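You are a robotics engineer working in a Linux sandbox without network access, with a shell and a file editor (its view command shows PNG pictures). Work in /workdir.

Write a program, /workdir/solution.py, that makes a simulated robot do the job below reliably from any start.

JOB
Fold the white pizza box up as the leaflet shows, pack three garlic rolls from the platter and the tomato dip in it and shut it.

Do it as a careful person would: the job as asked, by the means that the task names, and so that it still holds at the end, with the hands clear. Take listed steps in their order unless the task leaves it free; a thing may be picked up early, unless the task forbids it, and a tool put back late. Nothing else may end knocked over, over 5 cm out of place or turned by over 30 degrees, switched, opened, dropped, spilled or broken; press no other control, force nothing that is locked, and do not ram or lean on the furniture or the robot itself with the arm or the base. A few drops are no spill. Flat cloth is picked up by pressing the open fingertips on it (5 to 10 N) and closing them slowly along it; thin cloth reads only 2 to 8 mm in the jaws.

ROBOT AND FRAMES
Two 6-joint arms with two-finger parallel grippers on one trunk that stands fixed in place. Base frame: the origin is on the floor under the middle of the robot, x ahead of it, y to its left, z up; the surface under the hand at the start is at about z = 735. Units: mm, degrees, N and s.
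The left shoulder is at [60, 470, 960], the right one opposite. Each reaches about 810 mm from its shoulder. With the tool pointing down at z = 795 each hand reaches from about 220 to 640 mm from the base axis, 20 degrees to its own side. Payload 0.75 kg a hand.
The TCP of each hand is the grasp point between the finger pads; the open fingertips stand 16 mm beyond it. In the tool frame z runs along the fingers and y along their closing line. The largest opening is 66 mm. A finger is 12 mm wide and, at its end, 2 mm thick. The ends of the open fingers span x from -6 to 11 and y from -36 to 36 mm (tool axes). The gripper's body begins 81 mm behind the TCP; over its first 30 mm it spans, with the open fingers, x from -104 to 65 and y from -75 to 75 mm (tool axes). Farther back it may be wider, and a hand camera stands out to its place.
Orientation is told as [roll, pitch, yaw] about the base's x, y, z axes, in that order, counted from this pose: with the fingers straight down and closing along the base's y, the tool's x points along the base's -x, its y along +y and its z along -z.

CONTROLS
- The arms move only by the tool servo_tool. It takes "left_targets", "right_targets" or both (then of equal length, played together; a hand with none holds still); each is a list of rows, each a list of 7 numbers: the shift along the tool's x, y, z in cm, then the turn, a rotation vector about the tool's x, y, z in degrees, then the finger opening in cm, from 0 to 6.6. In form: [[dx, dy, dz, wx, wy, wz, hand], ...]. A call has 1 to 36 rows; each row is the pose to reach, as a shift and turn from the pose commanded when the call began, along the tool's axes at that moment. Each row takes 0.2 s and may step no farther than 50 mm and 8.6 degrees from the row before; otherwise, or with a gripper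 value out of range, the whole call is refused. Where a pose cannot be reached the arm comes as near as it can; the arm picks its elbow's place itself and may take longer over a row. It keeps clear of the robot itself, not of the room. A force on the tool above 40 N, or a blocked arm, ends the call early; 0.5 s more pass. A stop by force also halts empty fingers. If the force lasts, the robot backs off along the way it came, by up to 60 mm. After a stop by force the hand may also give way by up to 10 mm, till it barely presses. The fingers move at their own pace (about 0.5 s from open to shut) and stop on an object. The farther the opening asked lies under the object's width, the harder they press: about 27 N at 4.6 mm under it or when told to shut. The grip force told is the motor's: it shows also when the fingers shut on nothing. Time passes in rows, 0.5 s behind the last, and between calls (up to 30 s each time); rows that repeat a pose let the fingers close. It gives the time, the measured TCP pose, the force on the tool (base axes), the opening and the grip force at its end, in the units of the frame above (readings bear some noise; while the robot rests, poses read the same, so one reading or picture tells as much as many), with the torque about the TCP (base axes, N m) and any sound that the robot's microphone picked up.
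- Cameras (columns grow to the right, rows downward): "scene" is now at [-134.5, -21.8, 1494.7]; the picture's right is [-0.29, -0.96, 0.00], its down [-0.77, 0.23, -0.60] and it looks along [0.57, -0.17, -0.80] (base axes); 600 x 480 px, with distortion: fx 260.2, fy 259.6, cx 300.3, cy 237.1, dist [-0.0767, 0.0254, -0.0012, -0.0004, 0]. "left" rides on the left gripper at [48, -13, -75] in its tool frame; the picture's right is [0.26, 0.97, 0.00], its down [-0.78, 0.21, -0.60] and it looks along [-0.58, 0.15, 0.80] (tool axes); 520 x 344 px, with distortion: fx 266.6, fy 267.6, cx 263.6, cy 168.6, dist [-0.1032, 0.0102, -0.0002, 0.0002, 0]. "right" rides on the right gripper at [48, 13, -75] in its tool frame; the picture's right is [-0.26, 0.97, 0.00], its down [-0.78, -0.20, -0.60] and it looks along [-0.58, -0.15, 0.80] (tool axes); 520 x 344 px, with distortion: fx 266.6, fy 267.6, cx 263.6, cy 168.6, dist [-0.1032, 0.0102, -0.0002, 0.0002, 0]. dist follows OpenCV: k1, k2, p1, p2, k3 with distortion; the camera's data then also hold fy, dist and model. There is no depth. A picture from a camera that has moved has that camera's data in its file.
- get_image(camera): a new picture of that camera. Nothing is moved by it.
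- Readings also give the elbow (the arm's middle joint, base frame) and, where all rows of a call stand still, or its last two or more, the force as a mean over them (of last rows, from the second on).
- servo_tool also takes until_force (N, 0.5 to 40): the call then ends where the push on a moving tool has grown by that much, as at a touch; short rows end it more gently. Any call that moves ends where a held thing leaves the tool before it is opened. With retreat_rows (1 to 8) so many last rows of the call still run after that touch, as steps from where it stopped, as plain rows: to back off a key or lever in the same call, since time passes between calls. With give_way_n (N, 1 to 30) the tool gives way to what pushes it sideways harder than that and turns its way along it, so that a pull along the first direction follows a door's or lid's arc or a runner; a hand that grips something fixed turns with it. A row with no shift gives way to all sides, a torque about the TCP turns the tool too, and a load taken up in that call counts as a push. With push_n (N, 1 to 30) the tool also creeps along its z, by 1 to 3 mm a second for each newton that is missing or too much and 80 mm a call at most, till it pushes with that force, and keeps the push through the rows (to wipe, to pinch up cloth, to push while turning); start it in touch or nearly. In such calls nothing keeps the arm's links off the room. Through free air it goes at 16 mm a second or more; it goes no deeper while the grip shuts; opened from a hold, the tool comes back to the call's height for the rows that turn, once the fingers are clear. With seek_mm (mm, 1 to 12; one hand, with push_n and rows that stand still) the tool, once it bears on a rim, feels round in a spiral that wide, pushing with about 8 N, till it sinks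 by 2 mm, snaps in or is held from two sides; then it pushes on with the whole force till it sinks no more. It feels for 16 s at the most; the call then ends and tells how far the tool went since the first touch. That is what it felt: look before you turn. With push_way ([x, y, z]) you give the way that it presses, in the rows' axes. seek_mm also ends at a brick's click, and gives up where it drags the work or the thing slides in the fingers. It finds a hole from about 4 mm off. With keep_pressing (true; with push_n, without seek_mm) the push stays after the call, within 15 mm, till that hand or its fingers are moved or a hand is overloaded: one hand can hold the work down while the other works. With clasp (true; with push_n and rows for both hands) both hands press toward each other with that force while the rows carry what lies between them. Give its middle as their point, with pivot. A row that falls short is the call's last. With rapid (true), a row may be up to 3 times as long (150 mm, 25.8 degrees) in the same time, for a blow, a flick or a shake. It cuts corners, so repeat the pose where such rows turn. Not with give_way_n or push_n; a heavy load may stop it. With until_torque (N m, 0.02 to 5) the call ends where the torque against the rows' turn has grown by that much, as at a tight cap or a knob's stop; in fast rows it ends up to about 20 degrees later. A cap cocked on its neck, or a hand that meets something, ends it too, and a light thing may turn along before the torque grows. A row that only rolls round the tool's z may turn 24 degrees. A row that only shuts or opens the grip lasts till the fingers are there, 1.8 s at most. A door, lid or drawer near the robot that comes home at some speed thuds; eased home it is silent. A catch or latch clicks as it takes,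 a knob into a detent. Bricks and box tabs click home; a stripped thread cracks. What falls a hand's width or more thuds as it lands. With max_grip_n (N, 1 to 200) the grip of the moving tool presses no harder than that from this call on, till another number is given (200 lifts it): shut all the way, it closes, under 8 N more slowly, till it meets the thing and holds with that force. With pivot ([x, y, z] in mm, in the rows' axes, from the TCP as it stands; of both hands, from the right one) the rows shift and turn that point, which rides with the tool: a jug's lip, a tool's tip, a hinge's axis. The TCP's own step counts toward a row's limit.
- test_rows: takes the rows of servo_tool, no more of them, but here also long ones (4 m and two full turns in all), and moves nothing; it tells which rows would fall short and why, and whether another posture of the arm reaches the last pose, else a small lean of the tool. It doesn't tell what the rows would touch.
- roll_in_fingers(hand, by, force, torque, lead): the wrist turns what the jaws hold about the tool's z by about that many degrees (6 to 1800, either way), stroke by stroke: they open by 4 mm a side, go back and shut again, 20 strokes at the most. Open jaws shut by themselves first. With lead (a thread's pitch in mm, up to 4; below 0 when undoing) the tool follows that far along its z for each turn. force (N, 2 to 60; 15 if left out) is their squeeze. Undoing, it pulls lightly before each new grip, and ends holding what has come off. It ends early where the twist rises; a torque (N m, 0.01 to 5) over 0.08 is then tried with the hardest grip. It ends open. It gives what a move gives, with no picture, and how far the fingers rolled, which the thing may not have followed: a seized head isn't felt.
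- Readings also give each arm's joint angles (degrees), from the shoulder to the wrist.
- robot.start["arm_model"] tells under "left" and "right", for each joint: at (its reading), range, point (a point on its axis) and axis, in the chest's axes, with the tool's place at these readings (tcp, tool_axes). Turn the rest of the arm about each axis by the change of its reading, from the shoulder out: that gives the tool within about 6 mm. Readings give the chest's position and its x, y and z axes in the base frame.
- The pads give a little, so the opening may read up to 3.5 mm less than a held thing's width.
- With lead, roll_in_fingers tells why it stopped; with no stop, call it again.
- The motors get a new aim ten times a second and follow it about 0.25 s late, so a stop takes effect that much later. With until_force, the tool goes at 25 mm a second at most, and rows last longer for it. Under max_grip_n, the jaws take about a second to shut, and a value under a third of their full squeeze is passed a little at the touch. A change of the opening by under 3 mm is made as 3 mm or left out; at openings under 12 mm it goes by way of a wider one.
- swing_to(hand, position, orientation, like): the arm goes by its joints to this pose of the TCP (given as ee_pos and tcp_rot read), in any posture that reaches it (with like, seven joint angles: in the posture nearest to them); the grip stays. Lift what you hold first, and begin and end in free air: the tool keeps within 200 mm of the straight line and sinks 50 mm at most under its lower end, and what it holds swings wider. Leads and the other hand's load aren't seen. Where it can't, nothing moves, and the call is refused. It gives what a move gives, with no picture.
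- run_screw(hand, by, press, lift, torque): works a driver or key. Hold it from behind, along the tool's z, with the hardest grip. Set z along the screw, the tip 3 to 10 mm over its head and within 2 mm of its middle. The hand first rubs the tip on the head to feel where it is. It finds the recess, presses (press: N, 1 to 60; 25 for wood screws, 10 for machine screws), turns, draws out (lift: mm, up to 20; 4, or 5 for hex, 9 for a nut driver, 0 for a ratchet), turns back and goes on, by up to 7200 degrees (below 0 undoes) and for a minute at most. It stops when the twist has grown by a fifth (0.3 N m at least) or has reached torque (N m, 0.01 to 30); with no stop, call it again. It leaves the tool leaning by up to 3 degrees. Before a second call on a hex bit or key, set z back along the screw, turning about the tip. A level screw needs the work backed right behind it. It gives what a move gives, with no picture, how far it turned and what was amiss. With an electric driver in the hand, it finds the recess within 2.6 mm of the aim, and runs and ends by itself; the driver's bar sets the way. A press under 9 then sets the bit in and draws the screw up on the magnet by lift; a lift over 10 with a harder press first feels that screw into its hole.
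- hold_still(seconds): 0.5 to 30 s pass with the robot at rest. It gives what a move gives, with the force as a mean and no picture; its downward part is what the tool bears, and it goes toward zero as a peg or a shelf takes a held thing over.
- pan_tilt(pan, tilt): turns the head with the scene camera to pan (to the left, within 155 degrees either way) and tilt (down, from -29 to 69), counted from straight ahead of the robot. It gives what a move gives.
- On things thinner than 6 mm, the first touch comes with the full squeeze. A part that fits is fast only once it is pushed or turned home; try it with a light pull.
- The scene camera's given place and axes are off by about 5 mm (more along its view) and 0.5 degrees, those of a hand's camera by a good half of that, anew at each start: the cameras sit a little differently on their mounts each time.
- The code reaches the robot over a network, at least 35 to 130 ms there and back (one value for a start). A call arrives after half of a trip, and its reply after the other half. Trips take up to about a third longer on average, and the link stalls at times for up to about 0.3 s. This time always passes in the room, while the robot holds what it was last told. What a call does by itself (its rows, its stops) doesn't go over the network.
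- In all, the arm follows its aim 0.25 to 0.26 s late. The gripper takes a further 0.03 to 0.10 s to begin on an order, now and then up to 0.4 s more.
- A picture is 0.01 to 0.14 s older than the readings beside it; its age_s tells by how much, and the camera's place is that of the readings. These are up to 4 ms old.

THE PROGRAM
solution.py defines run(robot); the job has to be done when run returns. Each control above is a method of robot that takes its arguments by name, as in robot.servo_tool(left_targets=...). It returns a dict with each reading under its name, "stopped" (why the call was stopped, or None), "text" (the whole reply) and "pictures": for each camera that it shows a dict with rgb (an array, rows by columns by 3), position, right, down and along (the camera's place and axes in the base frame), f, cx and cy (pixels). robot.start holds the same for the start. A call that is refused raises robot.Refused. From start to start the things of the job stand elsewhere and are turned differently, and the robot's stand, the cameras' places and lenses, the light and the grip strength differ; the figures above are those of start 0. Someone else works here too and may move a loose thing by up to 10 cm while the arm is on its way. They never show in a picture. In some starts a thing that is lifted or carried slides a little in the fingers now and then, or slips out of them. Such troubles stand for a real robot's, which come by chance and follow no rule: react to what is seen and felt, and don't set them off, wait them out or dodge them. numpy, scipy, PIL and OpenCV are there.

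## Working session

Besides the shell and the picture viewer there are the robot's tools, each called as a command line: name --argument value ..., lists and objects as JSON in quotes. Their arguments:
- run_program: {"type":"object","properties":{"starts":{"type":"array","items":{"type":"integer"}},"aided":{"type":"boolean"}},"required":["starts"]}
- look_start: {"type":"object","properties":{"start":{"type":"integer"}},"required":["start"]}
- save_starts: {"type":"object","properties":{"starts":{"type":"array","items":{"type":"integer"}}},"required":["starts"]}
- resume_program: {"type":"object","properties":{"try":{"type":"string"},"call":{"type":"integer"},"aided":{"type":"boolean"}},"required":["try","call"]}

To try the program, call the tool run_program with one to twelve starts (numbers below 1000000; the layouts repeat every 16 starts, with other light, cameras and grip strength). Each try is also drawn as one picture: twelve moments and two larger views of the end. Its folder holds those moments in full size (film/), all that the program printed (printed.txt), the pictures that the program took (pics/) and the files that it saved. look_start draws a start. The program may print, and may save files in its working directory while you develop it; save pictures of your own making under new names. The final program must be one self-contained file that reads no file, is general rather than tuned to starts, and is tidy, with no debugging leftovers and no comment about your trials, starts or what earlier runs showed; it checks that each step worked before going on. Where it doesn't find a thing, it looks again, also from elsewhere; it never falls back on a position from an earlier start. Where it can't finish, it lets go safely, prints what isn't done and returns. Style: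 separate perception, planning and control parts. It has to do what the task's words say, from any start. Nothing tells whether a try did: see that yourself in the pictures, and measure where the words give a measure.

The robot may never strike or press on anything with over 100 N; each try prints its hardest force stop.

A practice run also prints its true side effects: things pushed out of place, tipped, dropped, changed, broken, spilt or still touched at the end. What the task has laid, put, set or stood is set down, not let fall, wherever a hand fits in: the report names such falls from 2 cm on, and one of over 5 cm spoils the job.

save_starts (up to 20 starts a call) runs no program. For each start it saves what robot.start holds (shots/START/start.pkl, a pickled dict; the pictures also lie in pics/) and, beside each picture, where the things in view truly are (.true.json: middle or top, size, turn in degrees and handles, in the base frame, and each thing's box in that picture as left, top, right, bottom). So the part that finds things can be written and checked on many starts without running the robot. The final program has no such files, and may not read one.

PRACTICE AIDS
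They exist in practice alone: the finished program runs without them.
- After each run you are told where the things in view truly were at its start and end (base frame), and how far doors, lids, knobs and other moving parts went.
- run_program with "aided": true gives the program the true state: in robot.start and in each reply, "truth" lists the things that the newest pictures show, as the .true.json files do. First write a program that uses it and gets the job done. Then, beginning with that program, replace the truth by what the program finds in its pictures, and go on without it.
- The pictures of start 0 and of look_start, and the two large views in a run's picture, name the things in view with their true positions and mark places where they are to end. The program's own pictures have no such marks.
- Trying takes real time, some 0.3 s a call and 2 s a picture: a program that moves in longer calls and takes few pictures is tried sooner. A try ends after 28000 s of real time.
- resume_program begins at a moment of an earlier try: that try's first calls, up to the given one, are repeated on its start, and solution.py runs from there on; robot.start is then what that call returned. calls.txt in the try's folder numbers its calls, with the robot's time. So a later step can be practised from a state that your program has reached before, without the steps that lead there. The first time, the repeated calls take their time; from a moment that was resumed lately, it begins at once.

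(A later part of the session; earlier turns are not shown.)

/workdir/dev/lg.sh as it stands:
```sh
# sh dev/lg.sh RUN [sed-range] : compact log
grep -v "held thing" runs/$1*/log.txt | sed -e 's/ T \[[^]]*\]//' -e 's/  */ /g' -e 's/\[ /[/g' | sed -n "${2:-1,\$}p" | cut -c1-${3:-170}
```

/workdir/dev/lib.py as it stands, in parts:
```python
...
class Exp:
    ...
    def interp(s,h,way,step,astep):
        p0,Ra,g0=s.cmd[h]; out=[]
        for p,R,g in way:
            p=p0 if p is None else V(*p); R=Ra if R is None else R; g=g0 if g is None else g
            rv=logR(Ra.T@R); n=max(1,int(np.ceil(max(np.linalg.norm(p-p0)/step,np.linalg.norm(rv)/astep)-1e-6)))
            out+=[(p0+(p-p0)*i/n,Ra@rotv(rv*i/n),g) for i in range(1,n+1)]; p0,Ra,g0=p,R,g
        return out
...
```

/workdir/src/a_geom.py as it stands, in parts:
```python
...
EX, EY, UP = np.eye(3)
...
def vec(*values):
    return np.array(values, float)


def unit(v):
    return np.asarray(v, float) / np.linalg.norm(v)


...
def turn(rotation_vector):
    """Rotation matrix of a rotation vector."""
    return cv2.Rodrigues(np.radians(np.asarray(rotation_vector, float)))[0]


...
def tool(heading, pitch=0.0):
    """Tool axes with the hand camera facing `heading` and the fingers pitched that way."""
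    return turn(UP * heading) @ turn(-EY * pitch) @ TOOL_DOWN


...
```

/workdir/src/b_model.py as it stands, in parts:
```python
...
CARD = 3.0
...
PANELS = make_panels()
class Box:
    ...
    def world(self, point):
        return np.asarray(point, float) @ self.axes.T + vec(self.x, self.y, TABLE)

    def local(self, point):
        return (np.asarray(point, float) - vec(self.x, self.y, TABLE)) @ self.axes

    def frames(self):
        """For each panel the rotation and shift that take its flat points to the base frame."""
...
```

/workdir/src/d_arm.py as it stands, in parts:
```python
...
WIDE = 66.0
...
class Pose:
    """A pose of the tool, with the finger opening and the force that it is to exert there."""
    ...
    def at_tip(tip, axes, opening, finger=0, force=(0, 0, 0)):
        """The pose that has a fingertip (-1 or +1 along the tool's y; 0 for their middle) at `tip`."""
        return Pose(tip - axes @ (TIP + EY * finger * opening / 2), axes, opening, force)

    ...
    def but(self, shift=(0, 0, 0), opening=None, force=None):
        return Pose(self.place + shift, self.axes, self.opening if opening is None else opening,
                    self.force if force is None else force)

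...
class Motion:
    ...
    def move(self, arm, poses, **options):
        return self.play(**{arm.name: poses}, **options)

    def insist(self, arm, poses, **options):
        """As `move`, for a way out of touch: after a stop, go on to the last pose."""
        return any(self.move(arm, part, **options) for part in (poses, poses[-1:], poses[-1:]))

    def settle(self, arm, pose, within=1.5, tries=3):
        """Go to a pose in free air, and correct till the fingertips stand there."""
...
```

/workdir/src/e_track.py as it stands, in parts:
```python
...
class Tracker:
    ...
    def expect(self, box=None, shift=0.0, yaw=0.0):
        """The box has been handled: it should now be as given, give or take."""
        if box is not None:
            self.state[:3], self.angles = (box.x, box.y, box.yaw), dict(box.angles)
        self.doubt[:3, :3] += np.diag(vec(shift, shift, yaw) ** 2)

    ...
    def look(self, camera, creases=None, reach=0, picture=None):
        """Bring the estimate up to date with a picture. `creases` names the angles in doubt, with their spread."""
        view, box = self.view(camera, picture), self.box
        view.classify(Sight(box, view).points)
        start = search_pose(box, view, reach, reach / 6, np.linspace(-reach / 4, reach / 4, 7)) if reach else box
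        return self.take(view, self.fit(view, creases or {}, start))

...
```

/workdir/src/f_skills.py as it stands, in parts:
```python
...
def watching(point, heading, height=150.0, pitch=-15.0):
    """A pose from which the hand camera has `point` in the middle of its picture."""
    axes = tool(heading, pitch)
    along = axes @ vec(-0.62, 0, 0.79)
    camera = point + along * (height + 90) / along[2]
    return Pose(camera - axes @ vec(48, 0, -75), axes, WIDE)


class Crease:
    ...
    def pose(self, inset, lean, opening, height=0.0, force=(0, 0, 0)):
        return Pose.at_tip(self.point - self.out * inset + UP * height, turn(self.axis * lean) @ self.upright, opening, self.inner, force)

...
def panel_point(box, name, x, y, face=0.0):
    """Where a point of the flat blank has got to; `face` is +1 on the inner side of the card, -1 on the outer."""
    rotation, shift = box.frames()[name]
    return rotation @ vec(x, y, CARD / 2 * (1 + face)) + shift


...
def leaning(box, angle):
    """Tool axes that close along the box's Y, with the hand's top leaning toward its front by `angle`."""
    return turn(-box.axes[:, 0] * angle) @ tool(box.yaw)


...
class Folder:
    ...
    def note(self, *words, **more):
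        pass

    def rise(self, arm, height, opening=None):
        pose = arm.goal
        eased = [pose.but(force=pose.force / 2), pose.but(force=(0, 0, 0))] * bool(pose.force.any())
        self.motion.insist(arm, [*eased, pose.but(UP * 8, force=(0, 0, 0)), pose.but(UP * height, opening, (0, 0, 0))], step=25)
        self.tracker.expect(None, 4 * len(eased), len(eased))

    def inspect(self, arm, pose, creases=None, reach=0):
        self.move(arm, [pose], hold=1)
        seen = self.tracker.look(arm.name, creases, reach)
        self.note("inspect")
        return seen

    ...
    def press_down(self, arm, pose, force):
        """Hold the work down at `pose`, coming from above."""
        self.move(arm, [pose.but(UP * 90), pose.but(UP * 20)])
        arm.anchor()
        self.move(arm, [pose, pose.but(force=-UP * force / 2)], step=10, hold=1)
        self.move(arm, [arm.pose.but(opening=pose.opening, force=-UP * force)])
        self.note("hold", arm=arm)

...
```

```bash
cd /workdir && sh dev/lg.sh 032
```

```text
162 289s hover inner fit 46 0.75 est (377,184,6) Sf=86 Eff=-12 Ebf=-12 Sn=85 Efn=-5 Ebn=-5 | (385,183,5) Sf=84 Eff=-12 Ebf=-12 Sn=83 Efn=-7 Ebn=-7
165 294s down tip [-7 134 2] F [2 0 22] g 66/0 | (385,183,5) Sf=84 Eff=-12 Ebf=-12 Sn=83 Efn=-7 Ebn=-7
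166 296s squeeze tip [-7 134 2] F [-1 5 25] g 60/9 | (385,183,5) Sf=84 Eff=-12 Ebf=-12 Sn=83 Efn=-7 Ebn=-7
168 300s lean 12 p26 tip [-6 135 2] F [-4 4 26] g 59/10 | (385,183,5) T=8 I=8 Sf=84 Eff=-12 Ebf=-12 Sn=83 Efn=-7 Ebn=-7
169 302s lean 24 p25 tip [-6 135 2] F [-5 4 29] g 58/10 | (385,183,5) T=14 I=16 Sf=84 Eff=-12 Ebf=-12 Sn=83 Efn=-7 Ebn=-7
170 304s lean 36 p27 tip [-5 136 3] F [-4 5 25] g 56/8 | (385,183,5) T=14 I=30 Sf=84 Eff=-12 Ebf=-12 Sn=83 Efn=-7 Ebn=-7
173 309s set fit 41 0.72 est (378,184,6) I=8 Sf=86 Eff=-12 Ebf=-12 Sn=85 Efn=-5 Ebn=-5 | (386,182,5) I=9 Sf=84 Eff=-12 Ebf=-12 Sn=82 Efn=-7 Ebn=-7
176 314s down tip [-10 139 2] F [4 -2 20] g 66/0 | (386,182,5) I=9 Sf=84 Eff=-12 Ebf=-12 Sn=82 Efn=-7 Ebn=-7
177 316s squeeze tip [-11 140 1] F [3 1 24] g 54/12 | (386,185,5) I=9 Sf=84 Eff=-12 Ebf=-12 Sn=82 Efn=-7 Ebn=-7
179 319s lean 9 p31 tip [-10 140 2] F [1 0 26] g 53/11 | (386,185,5) I=21 Sf=84 Eff=-12 Ebf=-12 Sn=82 Efn=-7 Ebn=-7
180 321s lean 18 p31 tip [-10 139 2] F [1 2 27] g 53/10 | (386,185,5) T=4 I=28 Sf=84 Eff=-12 Ebf=-12 Sn=82 Efn=-7 Ebn=-7
181 323s lean 27 p31 tip [-10 139 2] F [0 1 28] g 52/10 | (386,185,5) T=6 I=36 Sf=84 Eff=-12 Ebf=-12 Sn=82 Efn=-7 Ebn=-7
184 328s set fit 41 0.71 est (377,187,6) I=11 Sf=86 Eff=-12 Ebf=-12 Sn=85 Efn=-5 Ebn=-5 | (384,185,6) I=14 Sf=84 Eff=-12 Ebf=-12 Sn=82 Efn=-7 Ebn=-7
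188 336s hold tip [-7 -270 5] F [5 4 25] g 40/0 | (384,185,6) I=14 Sf=84 Eff=-12 Ebf=-12 Sn=82 Efn=-7 Ebn=-7
191 343s fork tip [-93 118 32] F [-1 1 1] g 4/0 | (384,185,6) I=14 Sf=84 Eff=-12 Ebf=-12 Sn=82 Efn=-3 Ebn=-7
192 348s ear tip [-75 46 36] F [1 -1 0] g 5/3 | (384,185,6) I=14 Sf=84 Eff=-12 Ebf=-12 Sn=83 Efn=155 Ebn=-7
197 356s inspect fit 93 0.81 est (378,186,7) I=11 Sf=86 Eff=-12 Ebf=-12 Sn=84 Efn=80 Ebn=-5 | (383,184,6) I=14 Sf=84 Eff=-12 Ebf=-12 Sn=83 Efn=81 Ebn=-7
200 364s fork tip [89 122 30] F [3 -1 -1] g 4/0 | (382,183,6) I=14 Sf=83 Eff=-13 Ebf=-12 Sn=83 Efn=81 Ebn=-7
201 370s ear tip [65 46 32] F [-3 1 0] g 5/5 | (383,183,6) I=14 Sf=81 Eff=155 Ebf=-12 Sn=83 Efn=81 Ebn=-7
206 378s inspect fit 106 0.78 est (378,186,6) I=11 Sf=79 Eff=80 Ebf=-12 Sn=84 Efn=80 Ebn=-5 | (383,183,6) I=14 Sf=78 Eff=81 Ebf=-12 Sn=83 Efn=81 Ebn=-7
209 387s fork tip [86 -109 26] F [3 -3 -3] g 4/1 | (383,183,6) I=14 Sf=84 Eff=81 Ebf=-10 Sn=83 Efn=81 Ebn=-7
210 394s ear tip [62 -40 32] F [-3 3 2] g 5/6 | (383,183,6) I=14 Sf=84 Eff=81 Ebf=153 Sn=83 Efn=81 Ebn=-7
215 402s inspect fit 107 0.71 est (377,185,6) I=11 Sf=74 Eff=80 Ebf=80 Sn=84 Efn=80 Ebn=-5 | (382,183,6) I=14 Sf=72 Eff=81 Ebf=79 Sn=83 Efn=81 Ebn=-7
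218 411s fork tip [-92 -113 31] F [-1 3 1] g 3/1 | (382,183,6) I=14 Sf=72 Eff=81 Ebf=79 Sn=83 Efn=81 Ebn=-5
219 416s ear tip [-73 -41 32] F [2 -2 0] g 5/6 | (382,183,6) I=14 Sf=72 Eff=81 Ebf=79 Sn=82 Efn=81 Ebn=155
226 426s inspect fit 85 0.89 est (376,184,6) I=11 Sf=74 Eff=80 Ebf=80 Sn=84 Efn=80 Ebn=81 | (382,183,6) I=14 Sf=72 Eff=81 Ebf=79 Sn=83 Efn=81 Ebn=80
227 430s MARK tip [-102 -39 144] F [2 -2 -2] g 66/0 | (381,183,6) I=14 Sf=72 Eff=81 Ebf=79 Sn=83 Efn=81 Ebn=80
229 432s inspect fit 128 0.74 est (373,184,6) I=11 Sf=74 Eff=80 Sn=84 Efn=80 | (381,183,6) I=14 Sf=72 Eff=81 Sn=83 Efn=81
232 438s hold tip [-5 -45 3] F [-1 1 24] g 0/26 | (381,183,6) I=14 Sf=72 Eff=81 Sn=83 Efn=81
236 444s scoop want [184. 4.] at [186. 4.] fit 124 0.70 est (373,184,6) I=11 Sf=74 Eff=80 Sn=84 Efn=80 | (381,183,6) I=14 Sf=72 Eff=81 Sn=83 Efn=81
237 445s scoop want [176. 21.] at [178. 24.] tip [-8 158 50] F [1 2 -2] g 66/0 | (381,183,6) F=7 T=4 I=18 Sf=72 Eff=81 Sn=83 Efn=81
238 447s scoop want [164. 40.] at [168. 42.] tip [-8 147 68] F [1 3 -4] g 66/0 | (381,183,6) F=14 T=8 I=25 Sf=72 Eff=81 Sn=83 Efn=81
239 448s scoop want [149. 54.] at [155. 56.] tip [-7 135 82] F [2 4 -2] g 66/0 | (381,182,6) F=24 T=10 I=29 Sf=72 Eff=81 Sn=83 Efn=81
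240 450s scoop want [132. 66.] at [137. 70.] tip [-5 116 96] F [0 3 -2] g 66/0 | (381,182,6) F=42 T=10 I=27 Sf=72 Eff=81 Sn=83 Efn=81
241 451s scoop want [113. 76.] at [118. 80.] tip [-4 96 105] F [-1 2 -3] g 66/0 | (381,182,6) F=58 T=8 I=24 Sf=72 Eff=81 Sn=82 Efn=83
242 453s scoop want [91. 82.] at [96. 87.] tip [-1 73 110] F [0 2 -1] g 66/0 | (381,182,6) F=73 T=8 I=24 Sf=72 Eff=83 Sn=81 Efn=86
243 454s scoop want [71. 82.] at [75. 90.] tip [1 50 111] F [-3 3 0] g 66/0 | (381,182,6) F=87 T=7 I=22 Sf=72 Eff=88 Sn=81 Efn=89
244 456s scoop want [62. 76.] at [65. 81.] tip [0 39 102] F [-1 3 5] g 66/0 | (381,182,6) F=92 T=11 I=29 Sf=73 Eff=96 Sn=80 Efn=100
245 457s scoop want [54. 68.] at [58. 75.] tip [1 32 95] F [-2 2 7] g 66/0 | (381,182,6) F=93 T=19 I=37 Sf=74 Eff=100 Sn=80 Efn=105
246 458s scoop want [49. 59.] at [53. 67.] tip [1 26 85] F [-4 4 12] g 65/0 | (381,182,6) F=93 T=24 I=52 Sf=77 Eff=103 Sn=80 Efn=108
247 459s scoop want [48. 47.] at [52. 63.] tip [1 25 81] F [-11 11 27] g 65/0 | (381,182,6) F=93 T=20 I=64 Sf=78 Eff=103 Sn=80 Efn=108
 STOP 248 ['front_try:1285', 'run:1294'] row 2 (left hand): the force on the tool passed its limit at 41 N (th
249 462s scoop want [48. 40.] at [52. 62.] tip [0 24 80] F [-2 1 5] g 66/0 | (382,182,6) F=93 T=21 I=67 Sf=79 Eff=103 Sn=80 Efn=106
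250 464s back tip [-7 116 130] F [3 -1 -2] g 66/0 | (382,182,6) F=52 T=9 I=34 Sf=79 Eff=81 Sn=80 Efn=81
253 467s front want [141. 67.] 54 tip [-6 143 69] F [-2 1 1] g 54/0 | (382,182,6) F=52 T=9 I=34 Sf=79 Eff=81 Sn=80 Efn=81
254 469s front want [111. 62.] 56 tip [-9 112 63] F [-1 2 3] g 57/0 | (382,181,6) F=72 T=11 I=40 Sf=79 Eff=85 Sn=79 Efn=85
255 470s front want [92. 59.] 56 tip [-8 94 59] F [-3 1 3] g 57/0 | (382,181,6) F=82 T=13 I=47 Sf=79 Eff=88 Sn=79 Efn=88
256 472s front want [71. 54.] 46 tip [-8 77 55] F [-3 4 2] g 46/0 | (382,181,6) F=92 T=18 I=53 Sf=79 Eff=96 Sn=79 Efn=96
257 473s front want [64. 50.] 44 tip [-4 68 54] F [-1 2 2] g 46/0 | (382,181,6) F=93 T=21 I=63 Sf=79 Eff=105 Sn=79 Efn=105
258 475s front want [62. 45.] 43 tip [-5 67 54] F [-8 10 20] g 42/0 | (382,181,5) F=92 T=21 I=69 Sf=79 Eff=102 Sn=79 Efn=102
259 476s front want [63. 38.] 40 tip [-4 66 54] F [-12 14 30] g 40/0 | (382,181,5) F=92 T=20 I=73 Sf=80 Eff=102 Sn=80 Efn=102
 STOP 260 ['front_pass:1266', 'front_try:1288'] row 1 (left hand): the force on the tool passed its limit at 44 N (th
261 478s front want [64. 31.] 37 tip [-4 66 55] F [0 1 6] g 37/0 | (382,180,5) F=92 T=19 I=76 Sf=80 Eff=101 Sn=80 Efn=101
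 STOP 262 ['front_pass:1266', 'front_try:1288'] row 4 (left hand): the force on the tool passed its limit at 52 N (th
263 481s front want [67. 24.] 31 tip [-2 66 54] F [1 1 1] g 36/3 | (383,180,5) F=92 T=16 I=82 Sf=81 Eff=99 Sn=81 Efn=99
 STOP 264 ['front_pass:1266', 'front_try:1288'] row 5 (left hand): the force on the tool passed its limit at 58 N (th
265 483s front want [71. 18.] 23 tip [1 69 53] F [1 0 2] g 32/4 | (383,180,5) F=91 T=17 I=87 Sf=82 Eff=96 Sn=82 Efn=96
 STOP 266 ['front_pass:1266', 'front_try:1288'] row 6 (left hand): the force on the tool passed its limit at 46 N (th
267 486s front want [78. 14.] 10 tip [0 76 49] F [-1 2 1] g 17/26 | (384,180,5) F=90 T=12 I=118 Sf=84 Eff=90 Sn=84 Efn=90
 STOP 268 ['front_pass:1268', 'front_try:1288'] row 4 (left hand): the force on the tool passed its limit at 48 N (th
269 488s shut tip [1 77 48] F [-1 2 4] g 15/21 | (384,180,5) F=90 T=17 I=121 Sf=85 Eff=90 Sn=85 Efn=90
270 490s open tip [-5 74 22] F [1 -3 6] g 31/2 | (384,179,5) F=90 T=26 I=123 Sf=86 Eff=90 Sn=86 Efn=90
271 492s done tip [-10 78 119] F [0 0 -2] g 66/0 | (384,180,5) F=53 T=10 I=70 Sf=86 Eff=84 Sn=83 Efn=82
274 496s inspect fit 144 0.87 est (378,182,5) F=53 T=10 I=70 Sf=86 Eff=84 Sn=83 Efn=82 | (384,180,5) F=53 T=10 I=70 Sf=86 Eff=84 Sn=83 Efn=82
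```

```bash
cd /workdir
grep -n "lean tip\|close p\|STOP\| set " runs/027_start4/log.txt | sed -e 's/  */ /g' | tail -16 | cut -c1-210;  grep -n "lean tip\|close p\|STOP\| set " runs/027_start13/log.txt | sed -e 's/  */ /g' | tail -24 | cut -c1-210; grep -i "left_grip\|row" runs/027_start4/printed.txt | head -3
```

```text
77:133 237s set fit 76 0.58 est (371,184,6) Sf=86 Eff=-6 Ebf=-6 Sn=64 FIX Eff FIX Ebf | (377,183,6) Sf=86 Eff=-12 Ebf=-12 Sn=62
80:141 251s lean tip [-50 -1 3] F [-1 2 25] T [ 0.2 -0.5 -0.1] g 64/0 | (377,183,6) Sf=86 Eff=-12 Ebf=-12 Sn=84
81:142 253s close p26 tip [-52 -1 3] F [-5 5 30] T [ 0.1 -0.2 0. ] g 34/0 | (376,184,6) Sf=86 Eff=-12 Ebf=-12 Sn=118
82:143 255s close p26 tip [-53 -1 3] F [-3 2 27] T [ 0.1 0.3 -0.1] g 23/0 | (376,184,6) Sf=86 Eff=-12 Ebf=-12 Sn=134
83:144 257s close p20 tip [-57 -2 7] F [-5 5 37] T [ 0.3 0.8 -0.2] g 13/12 | (376,184,6) Sf=86 Eff=-12 Ebf=-12 Sn=146 Efn=-18 Ebn=-18
84:147 262s set fit 88 0.64 est (371,183,6) Sf=86 Eff=-12 Ebf=-12 Sn=86 FIX Sn FIX Efn FIX Ebn | (378,184,6) Sf=86 Eff=-12 Ebf=-12 Sn=79 Efn=-5 Ebn=-5
86:152 271s lean tip [-36 -2 3] F [ 0 2 27] T [ 0.1 -0.5 -0.1] g 64/0 | (378,184,6) Sf=86 Eff=-12 Ebf=-12 Sn=100 Efn=-5 Ebn=-5
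87:153 273s close p24 tip [-39 -1 3] F [-6 4 29] T [ 0.1 -0.2 0.1] g 42/0 | (378,184,6) Sf=86 Eff=-12 Ebf=-12 Sn=123 Efn=-5 Ebn=-5
88:154 276s close p24 tip [-40 -1 3] F [-3 1 29] T [0.2 0.3 0. ] g 29/0 | (378,184,6) Sf=84 Eff=-12 Ebf=-12 Sn=141 Efn=-15 Ebn=-15
89: STOP 155 ['pressing:1020', 'close:1035'] row 6 (left hand): the force on the tool passed its limit at 42 N (th
90:156 278s close p20 tip [-50 -2 13] F [-2 2 5] T [ 0. 0.1 -0. ] g 17/2 | (380,183,5) Sf=84 Eff=-12 Ebf=-12 Sn=139 Efn=-11 Ebn=-11
91:159 283s set fit 93 0.59 est (376,183,6) Sf=86 Eff=-12 Ebf=-12 Sn=85 Efn=-5 Ebn=-5 | (385,183,5) Sf=84 Eff=-12 Ebf=-12 Sn=83 Efn=-7 Ebn=-7
98:173 309s set fit 40 0.68 est (378,183,5) I=6 Sf=86 Eff=-12 Ebf=-12 Sn=85 Efn=-5 Ebn=-5 | (385,181,5) I=8 Sf=84 Eff=-12 Ebf=-12 Sn=82 Efn=-7 Ebn=-7
104:183 328s set fit 45 0.79 est (380,181,6) I=29 Sf=86 Eff=-12 Ebf=-12 Sn=85 Efn=-5 Ebn=-5 | (386,179,4) I=29 Sf=84 Eff=-12 Ebf=-12 Sn=82 Efn=-7 Ebn=-7
109: STOP 192 ['turn_ear:1105', 'fold_ears:1114'] row 4 (left hand): the held thing left the tool; the commanded pose i
113: STOP 202 ['turn_ear:1105', 'fold_ears:1114'] row 5 (left hand): the held thing left the tool; the commanded pose i
87:152 276s lean tip [-42 -2 3] F [-1 4 26] T [ 0.2 -0.5 0. ] g 62/0 | (380,189,11) Sf=86 Eff=-18 Ebf=-18 Sn=95
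88:153 279s close p26 tip [-44 -2 3] F [-5 6 27] T [ 0.2 -0.2 0.2] g 35/0 | (380,189,11) Sf=86 Eff=-18 Ebf=-18 Sn=125
89: STOP 154 ['pressing:1020', 'close:1035'] row 5 (left hand): the held thing left the tool; the commanded pose i
90:155 282s close p32 tip [-47 -2 4] F [-3 2 4] T [ 0. 0. -0.] g 26/2 | (380,189,11) Sf=86 Eff=-18 Ebf=-18 Sn=135 Efn=-3 Ebn=-3
91: STOP 156 ['pressing:1020', 'close:1035'] row 4 (left hand): the force on the tool passed its limit at 44 N (th
92:157 285s close p20 tip [-53 -3 12] F [-2 2 5] T [ 0.1 0.1 -0. ] g 20/1 | (381,189,11) Sf=86 Eff=-18 Ebf=-18 Sn=129
93:160 290s set fit 90 0.57 est (381,188,11) Sf=87 Eff=-18 Ebf=-18 Sn=80 | (389,190,10) Sf=86 Eff=-18 Ebf=-18 Sn=78
95:165 299s lean tip [-39 -3 3] F [-2 5 26] T [ 0.2 -0.5 0.1] g 62/0 | (389,190,10) Sf=86 Eff=-18 Ebf=-18 Sn=98
96:166 301s close p26 tip [-39 -4 3] F [-4 5 27] T [ 0.1 -0.2 0.1] g 41/0 | (389,190,10) Sf=86 Eff=-18 Ebf=-18 Sn=122
97: STOP 167 ['pressing:1020', 'close:1035'] row 5 (left hand): the held thing left the tool; the commanded pose i
98:168 304s close p32 tip [-40 -4 4] F [-1 0 3] T [-0. 0. 0.] g 30/2 | (389,190,10) Sf=86 Eff=-18 Ebf=-18 Sn=138 Efn=-6 Ebn=-6
99: STOP 169 ['pressing:1020', 'close:1035'] row 6 (left hand): the force on the tool passed its limit at 44 N (th
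100:170 307s close p20 tip [-48 -4 12] F [-2 3 4] T [ 0.1 0.1 -0. ] g 20/1 | (391,189,10) Sf=86 Eff=-18 Ebf=-18 Sn=134 Efn=-2 Ebn=-2
101:173 312s set fit 97 0.61 est (387,188,11) Sf=87 Eff=-18 Ebf=-18 Sn=83 | (395,190,10) Sf=86 Eff=-18 Ebf=-18 Sn=81 Efn=-2 Ebn=-3
103:178 321s lean tip [-38 -2 3] F [-2 4 25] T [ 0.2 -0.5 0. ] g 62/0 | (395,190,10) Sf=86 Eff=-17 Ebf=-18 Sn=100 Efn=-2 Ebn=-3
104:179 323s close p29 tip [-38 -2 3] F [-5 5 25] T [ 0.2 -0.2 0. ] g 41/0 | (395,190,10) Sf=86 Eff=-17 Ebf=-18 Sn=124 Efn=-2 Ebn=-3
105:180 325s close p30 tip [-39 -2 3] F [-3 2 27] T [0.3 0.1 0.1] g 29/2 | (395,190,10) Sf=83 Eff=-17 Ebf=-18 Sn=142 Efn=-13 Ebn=-13
106: STOP 181 ['pressing:1020', 'close:1035'] row 6 (left hand): the force on the tool passed its limit at 43 N (th
107:182 328s close p20 tip [-48 -3 12] F [-4 3 4] T [0. 0.1 0. ] g 19/2 | (398,190,10) Sf=83 Eff=-17 Ebf=-18 Sn=138 Efn=-9 Ebn=-9
108:185 332s set fit 84 0.61 est (391,189,11) Sf=87 Eff=-18 Ebf=-18 Sn=87 FIX Efn FIX Ebn | (400,191,10) Sf=83 Eff=-17 Ebf=-18 Sn=84 Efn=-9 Ebn=-9
115:199 357s set fit 51 0.71 est (397,190,11) I=6 Sf=87 Eff=-18 Ebf=-18 Sn=87 Efn=-9 Ebn=-9 | (399,190,10) I=6 Sf=83 Eff=-17 Ebf=-18 Sn=84 Efn=-9 Ebn=-9
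121:209 376s set fit 44 0.83 est (396,191,10) I=28 Sf=87 Eff=-18 Ebf=-18 Sn=87 Efn=-9 Ebn=-9 | (399,192,10) I=30 Sf=83 Eff=-17 Ebf=-18 Sn=84 Efn=-9 Ebn=-9
129: STOP 227 ['turn_ear:1105', 'fold_ears:1114'] row 5 (left hand): the held thing left the tool; the commanded pose i
133: STOP 237 ['turn_ear:1105', 'fold_ears:1114'] row 4 (left hand): the held thing left the tool; the commanded pose i
```

```bash
cd /workdir && grep -n "lean tip\|close p\|STOP\| set \|over tip" runs/027_start4/log.txt | sed -e 's/  */ /g' | tail -30 | head -14 | cut -c1-210; echo;  grep -n "lean tip\|close p\|STOP\| set \|over tip" runs/027_start13/log.txt | sed -e 's/  */ /g' | tail -42 | head -18 | cut -c1-210; ls runs/027_start13
```

```text
59:102 184s over tip [74 1 3] F [ 3 -3 24] T [ 0.1 -0. 0.1] g 2/20 | (389,180,6) Sf=114 Sn=62
60:103 186s over tip [73 0 3] F [ 3 -4 24] T [0.5 1.1 0.4] g 3/18 | (388,181,6) Sf=128 Sn=62
61:106 191s set fit 63 0.61 est (378,183,6) Sf=69 Sn=64 | (385,182,6) Sf=68 Sn=62
65:114 204s lean tip [31 1 3] F [ 3 -3 21] T [0. 0.3 0.1] g 64/0 | (384,183,6) Sf=95 Sn=62
66:115 206s close p29 tip [31 2 3] F [ 7 -6 26] T [ 0.1 0. -0.1] g 36/0 | (385,183,6) Sf=127 Sn=62
67: STOP 116 ['pressing:1020', 'close:1035'] row 5 (left hand): the held thing left the tool; the commanded pose i
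68:117 209s close p32 tip [36 4 5] F [1 1 4] T [ 0. -0.1 0. ] g 26/2 | (382,183,6) Sf=137 Eff=-6 Ebf=-6 Sn=62
69:118 211s close p26 tip [41 2 10] F [ 8 0 35] T [ 0.2 -0.7 -0.1] g 14/13 | (381,184,6) Sf=145 Eff=-16 Ebf=-16 Sn=62
70:121 216s set fit 73 0.57 est (374,184,6) Sf=82 Sn=64 FIX Eff FIX Ebf | (380,183,6) Sf=81 Eff=-6 Ebf=-6 Sn=62
72:126 225s lean tip [22 -1 3] F [-2 1 24] T [0.2 0.5 0.1] g 64/0 | (380,183,6) Sf=103 Eff=-6 Ebf=-6 Sn=62
73:127 228s close p24 tip [23 -1 3] F [ 2 -2 26] T [ 0. 0.2 -0. ] g 43/0 | (380,183,6) Sf=127 Eff=-6 Ebf=-6 Sn=62
74: STOP 128 ['pressing:1020', 'close:1035'] row 5 (left hand): the held thing left the tool; the commanded pose i
75:129 230s close p32 tip [28 -1 6] F [1 1 4] T [ 0.1 -0.1 -0. ] g 29/2 | (379,184,6) Sf=141 Eff=-15 Ebf=-15 Sn=62
76:130 232s close p26 tip [32 -2 10] F [10 -2 35] T [ 0.1 -0.8 -0.3] g 16/15 | (379,184,6) Sf=150 Eff=-28 Ebf=-28 Sn=62

44: 72 128s over tip [-84 3 2] F [-5 4 28] T [ 0.2 -1. 0.1] g 3/21 | (401,183,9) Sn=129
45: 75 133s set fit 105 0.70 est (396,182,9) Sn=68 | (403,184,8) Sn=68
52: 89 161s set fit 73 0.56 est (398,182,9) Sf=8 Sn=68 | (404,184,9) Sf=8 Sn=68
58: 99 184s set fit 66 0.57 est (395,183,10) Sf=31 Sn=68 | (400,185,9) Sf=30 Sn=68
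64:109 202s set fit 70 0.60 est (384,184,10) Sf=45 Sn=68 | (389,186,10) Sf=44 Sn=67
68:115 213s over tip [72 -2 6] F [ 5 -4 28] T [ 0.1 -0.2 0.2] g 2/21 | (388,186,10) Sf=116 Sn=67
69:116 215s over tip [70 -3 4] F [ 5 -5 18] T [ 0. -0.1 0.1] g 2/21 | (387,187,10) Sf=136 Sn=67
70:119 220s set fit 67 0.57 est (375,186,11) Sf=72 Sn=68 | (379,188,10) Sf=71 Sn=67
74:127 232s lean tip [31 0 3] F [-5 1 23] T [0.1 0.7 0.1] g 64/0 | (379,188,10) Sf=95 Sn=67
75:128 234s close p23 tip [31 0 3] F [-2 1 26] T [ 0.1 0.4 -0.1] g 40/0 | (380,188,10) Sf=121 Sn=67
76:129 237s close p26 tip [34 1 3] F [ 1 0 24] T [-0. -0.3 -0.1] g 27/0 | (380,188,10) Sf=139 Eff=-10 Ebf=-10 Sn=67
77:130 239s close p22 tip [37 0 8] F [ 5 -1 33] T [ 0.1 -0.7 -0.1] g 17/11 | (380,188,10) Sf=148 Eff=-23 Ebf=-24 Sn=67
78:133 243s set fit 78 0.60 est (375,187,11) Sf=83 Sn=68 FIX Eff FIX Ebf | (380,189,10) Sf=82 Eff=-6 Ebf=-7 Sn=67
80:138 252s lean tip [25 -2 3] F [-6 3 25] T [0.1 0.7 0. ] g 64/0 | (380,189,10) Sf=101 Eff=-6 Ebf=-7 Sn=67
81:139 254s close p22 tip [26 -2 3] F [-1 0 25] T [ 0.1 0.3 -0.1] g 42/0 | (380,189,10) Sf=125 Eff=-6 Ebf=-7 Sn=67
82:140 257s close p25 tip [27 -1 3] F [ 3 -3 24] T [ 0. -0.3 0. ] g 29/0 | (381,189,10) Sf=143 Eff=-20 Ebf=-20 Sn=67
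83:141 258s close p22 tip [31 -2 8] F [ 4 0 32] T [-0. -0.7 -0.2] g 18/11 | (380,189,10) Sf=152 Eff=-38 Ebf=-39 Sn=67
84:144 263s set fit 82 0.61 est (375,187,11) Sf=87 Eff=-6 Ebf=-7 Sn=68 FIX Eff FIX Ebf | (380,189,11) Sf=86 Eff=-18 Ebf=-18 Sn=67
calls.txt
film
film.png
fits.pkl
log.txt
out.pkl
pics
printed.txt
solution.py
```

```bash
cd /workdir
sh dev/lg.sh 027_start4 | grep " set " | head -12; sed -n 92,108p runs/027_start4/calls.txt | tr '\n' ';'
cat > dev/x7.py <<'E'
def at_side(box, name, angle, force=0.0, gap=0.0, y=30.0, r=46.0):
    """The left hand with its outer finger against the outside of a side wall."""
    panel = PANELS[name]; s = np.sign(panel.hinge[0]); out = box.axes[:, 0] * s
    lean = np.interp(angle, (75, 115), (15, 0))
    axes = turn(box.axes[:, 1] * s * lean) @ tool(box.yaw - 90, 12)
    bent = box.but({name: angle})
    inward = bent.frames()[name][0][:, 2]
    tip = panel_point(bent, name, s * (81.5 + r), y, -1)
    if angle < 75:
        tip = panel_point(bent, name, s * 135, y, -1) - (53.5 - r) * (turn(box.axes[:, 1] * s * lean) @ UP)
        inward = unit(inward - out)
    return Pose.at_tip(tip + out * gap, axes, np.interp(angle, (100, 140), (WIDE, 30)), int(np.sign(axes[:, 1] @ out)), inward * force)
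def floor_hold(box,x=0): return Pose.at_tip(box.world((x, -50, CARD + 1)), turn(-box.axes[:, 1] * 5) @ leaning(box, -36), 0)
def press_side(D,name):
    arm,box=D.left,D.box; a0=box.angles[name]; s=np.sign(PANELS[name].hinge[0])
    first=at_side(box,name,a0,gap=9); finger=int(np.sign(first.axes[:,1]@box.axes[:,0]*s))
    def ang():
        p=box.local(arm.pose.tip(finger)); d=vec(p[0]*s-81.5,p[2]-1.5); r=np.linalg.norm(d); return np.degrees(np.arctan2(d[1],d[0])+np.arcsin(1.5/r)),r
    D.move(arm,[first.but(UP*(100-box.local(first.tip())[2])),first.but(UP*25)]); D.settle(arm,first,2.0,1)
    for a,b in ((a0,90),(90,134)):
        D.move(arm,[at_side(box,name,t,4) for t in np.linspace(a,b,8)],step=8,swing=4); D.note('push %.0f r%.0f'%ang())
    for a,f in ((146,12),(153,20),(157,26),(158,30),(159,33)):
        ok=D.move(arm,[at_side(box,name,a,f)],step=6,hold=1); D.note('press %.0f r%.0f'%ang())
        if not ok or ang()[0]>157: break
    D.motion.insist(arm,[at_side(box,name,t,f) for t,f in ((155,15),(145,6),(130,3),(115,2),(100,1),(85,0))]+[at_side(box,name,85,gap=6),at_side(box,name,85,gap=6).but(UP*60)],step=12)
    D.tracker.expect(box.but({name:90}),3,1); D.tracker.look('left',{name:8}); D.note('set')
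@guarded
def run(D):
    D.inspect(D.left, watching(D.box.world((0, 60, 0)), D.box.yaw - 50, 150, -15), reach=12)
    D.press_down(D.right,floor_hold(D.box),26)
    D.tracker.expect(None, 3, 1); D.tracker.look("left")
    press_side(D,'far side'); press_side(D,'near side'); D.note('MARK'); D.rise(D.right,110)
E
```

```text
 28 48s set fit 123 0.80 est (409,177,5) Sn=11 | (414,178,5) Sn=11
 38 67s set fit 113 0.79 est (409,177,5) Sn=34 | (415,178,5) Sn=33
 46 80s set fit 101 0.69 est (408,177,5) Sn=38 | (414,178,5) Sn=36
 54 94s set fit 107 0.75 est (406,179,5) Sn=39 | (411,180,5) Sn=38
 64 113s set fit 103 0.69 est (406,178,5) Sn=64 | (411,179,5) Sn=63
 78 138s set fit 79 0.63 est (399,180,6) Sf=13 Sn=64 | (406,179,5) Sf=13 Sn=63
 88 157s set fit 63 0.58 est (390,180,6) Sf=32 Sn=64 | (396,179,6) Sf=30 Sn=62
 96 172s set fit 50 0.45 REJECTED est (390,180,6) Sf=33 Sn=64 FIX Sf | (392,181,6) Sf=47 Sn=62
106 191s set fit 63 0.61 est (378,183,6) Sf=69 Sn=64 | (385,182,6) Sf=68 Sn=62
121 216s set fit 73 0.57 est (374,184,6) Sf=82 Sn=64 FIX Eff FIX Ebf | (380,183,6) Sf=81 Eff=-6 Ebf=-6 Sn=62
133 237s set fit 76 0.58 est (371,184,6) Sf=86 Eff=-6 Ebf=-6 Sn=64 FIX Eff FIX Ebf | (377,183,6) Sf=86 Eff=-12 Ebf=-12 Sn=62
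147 262s set fit 88 0.64 est (371,183,6) Sf=86 Eff=-12 Ebf=-12 Sn=86 FIX Sn FIX Efn FIX Ebn | (378,184,6) Sf=86 Eff=-12 Ebf=-12 Sn=79 Efn=-5 Ebn=-5
92 165.0 s servo_tool;93 166.8 s servo_tool;94 168.9 s servo_tool;95 171.8 s servo_tool;96 171.9 s get_image;97 173.7 s servo_tool;98 174.5 s servo_tool;99 177.4 s servo_tool;100 179.0 s servo_tool;101 181.1 s servo_tool;102 183.5 s servo_tool;103 185.9 s servo_tool;104 187.9 s servo_tool;105 191.2 s servo_tool;106 191.3 s get_image;107 193.3 s servo_tool;108 194.8 s servo_tool;
```

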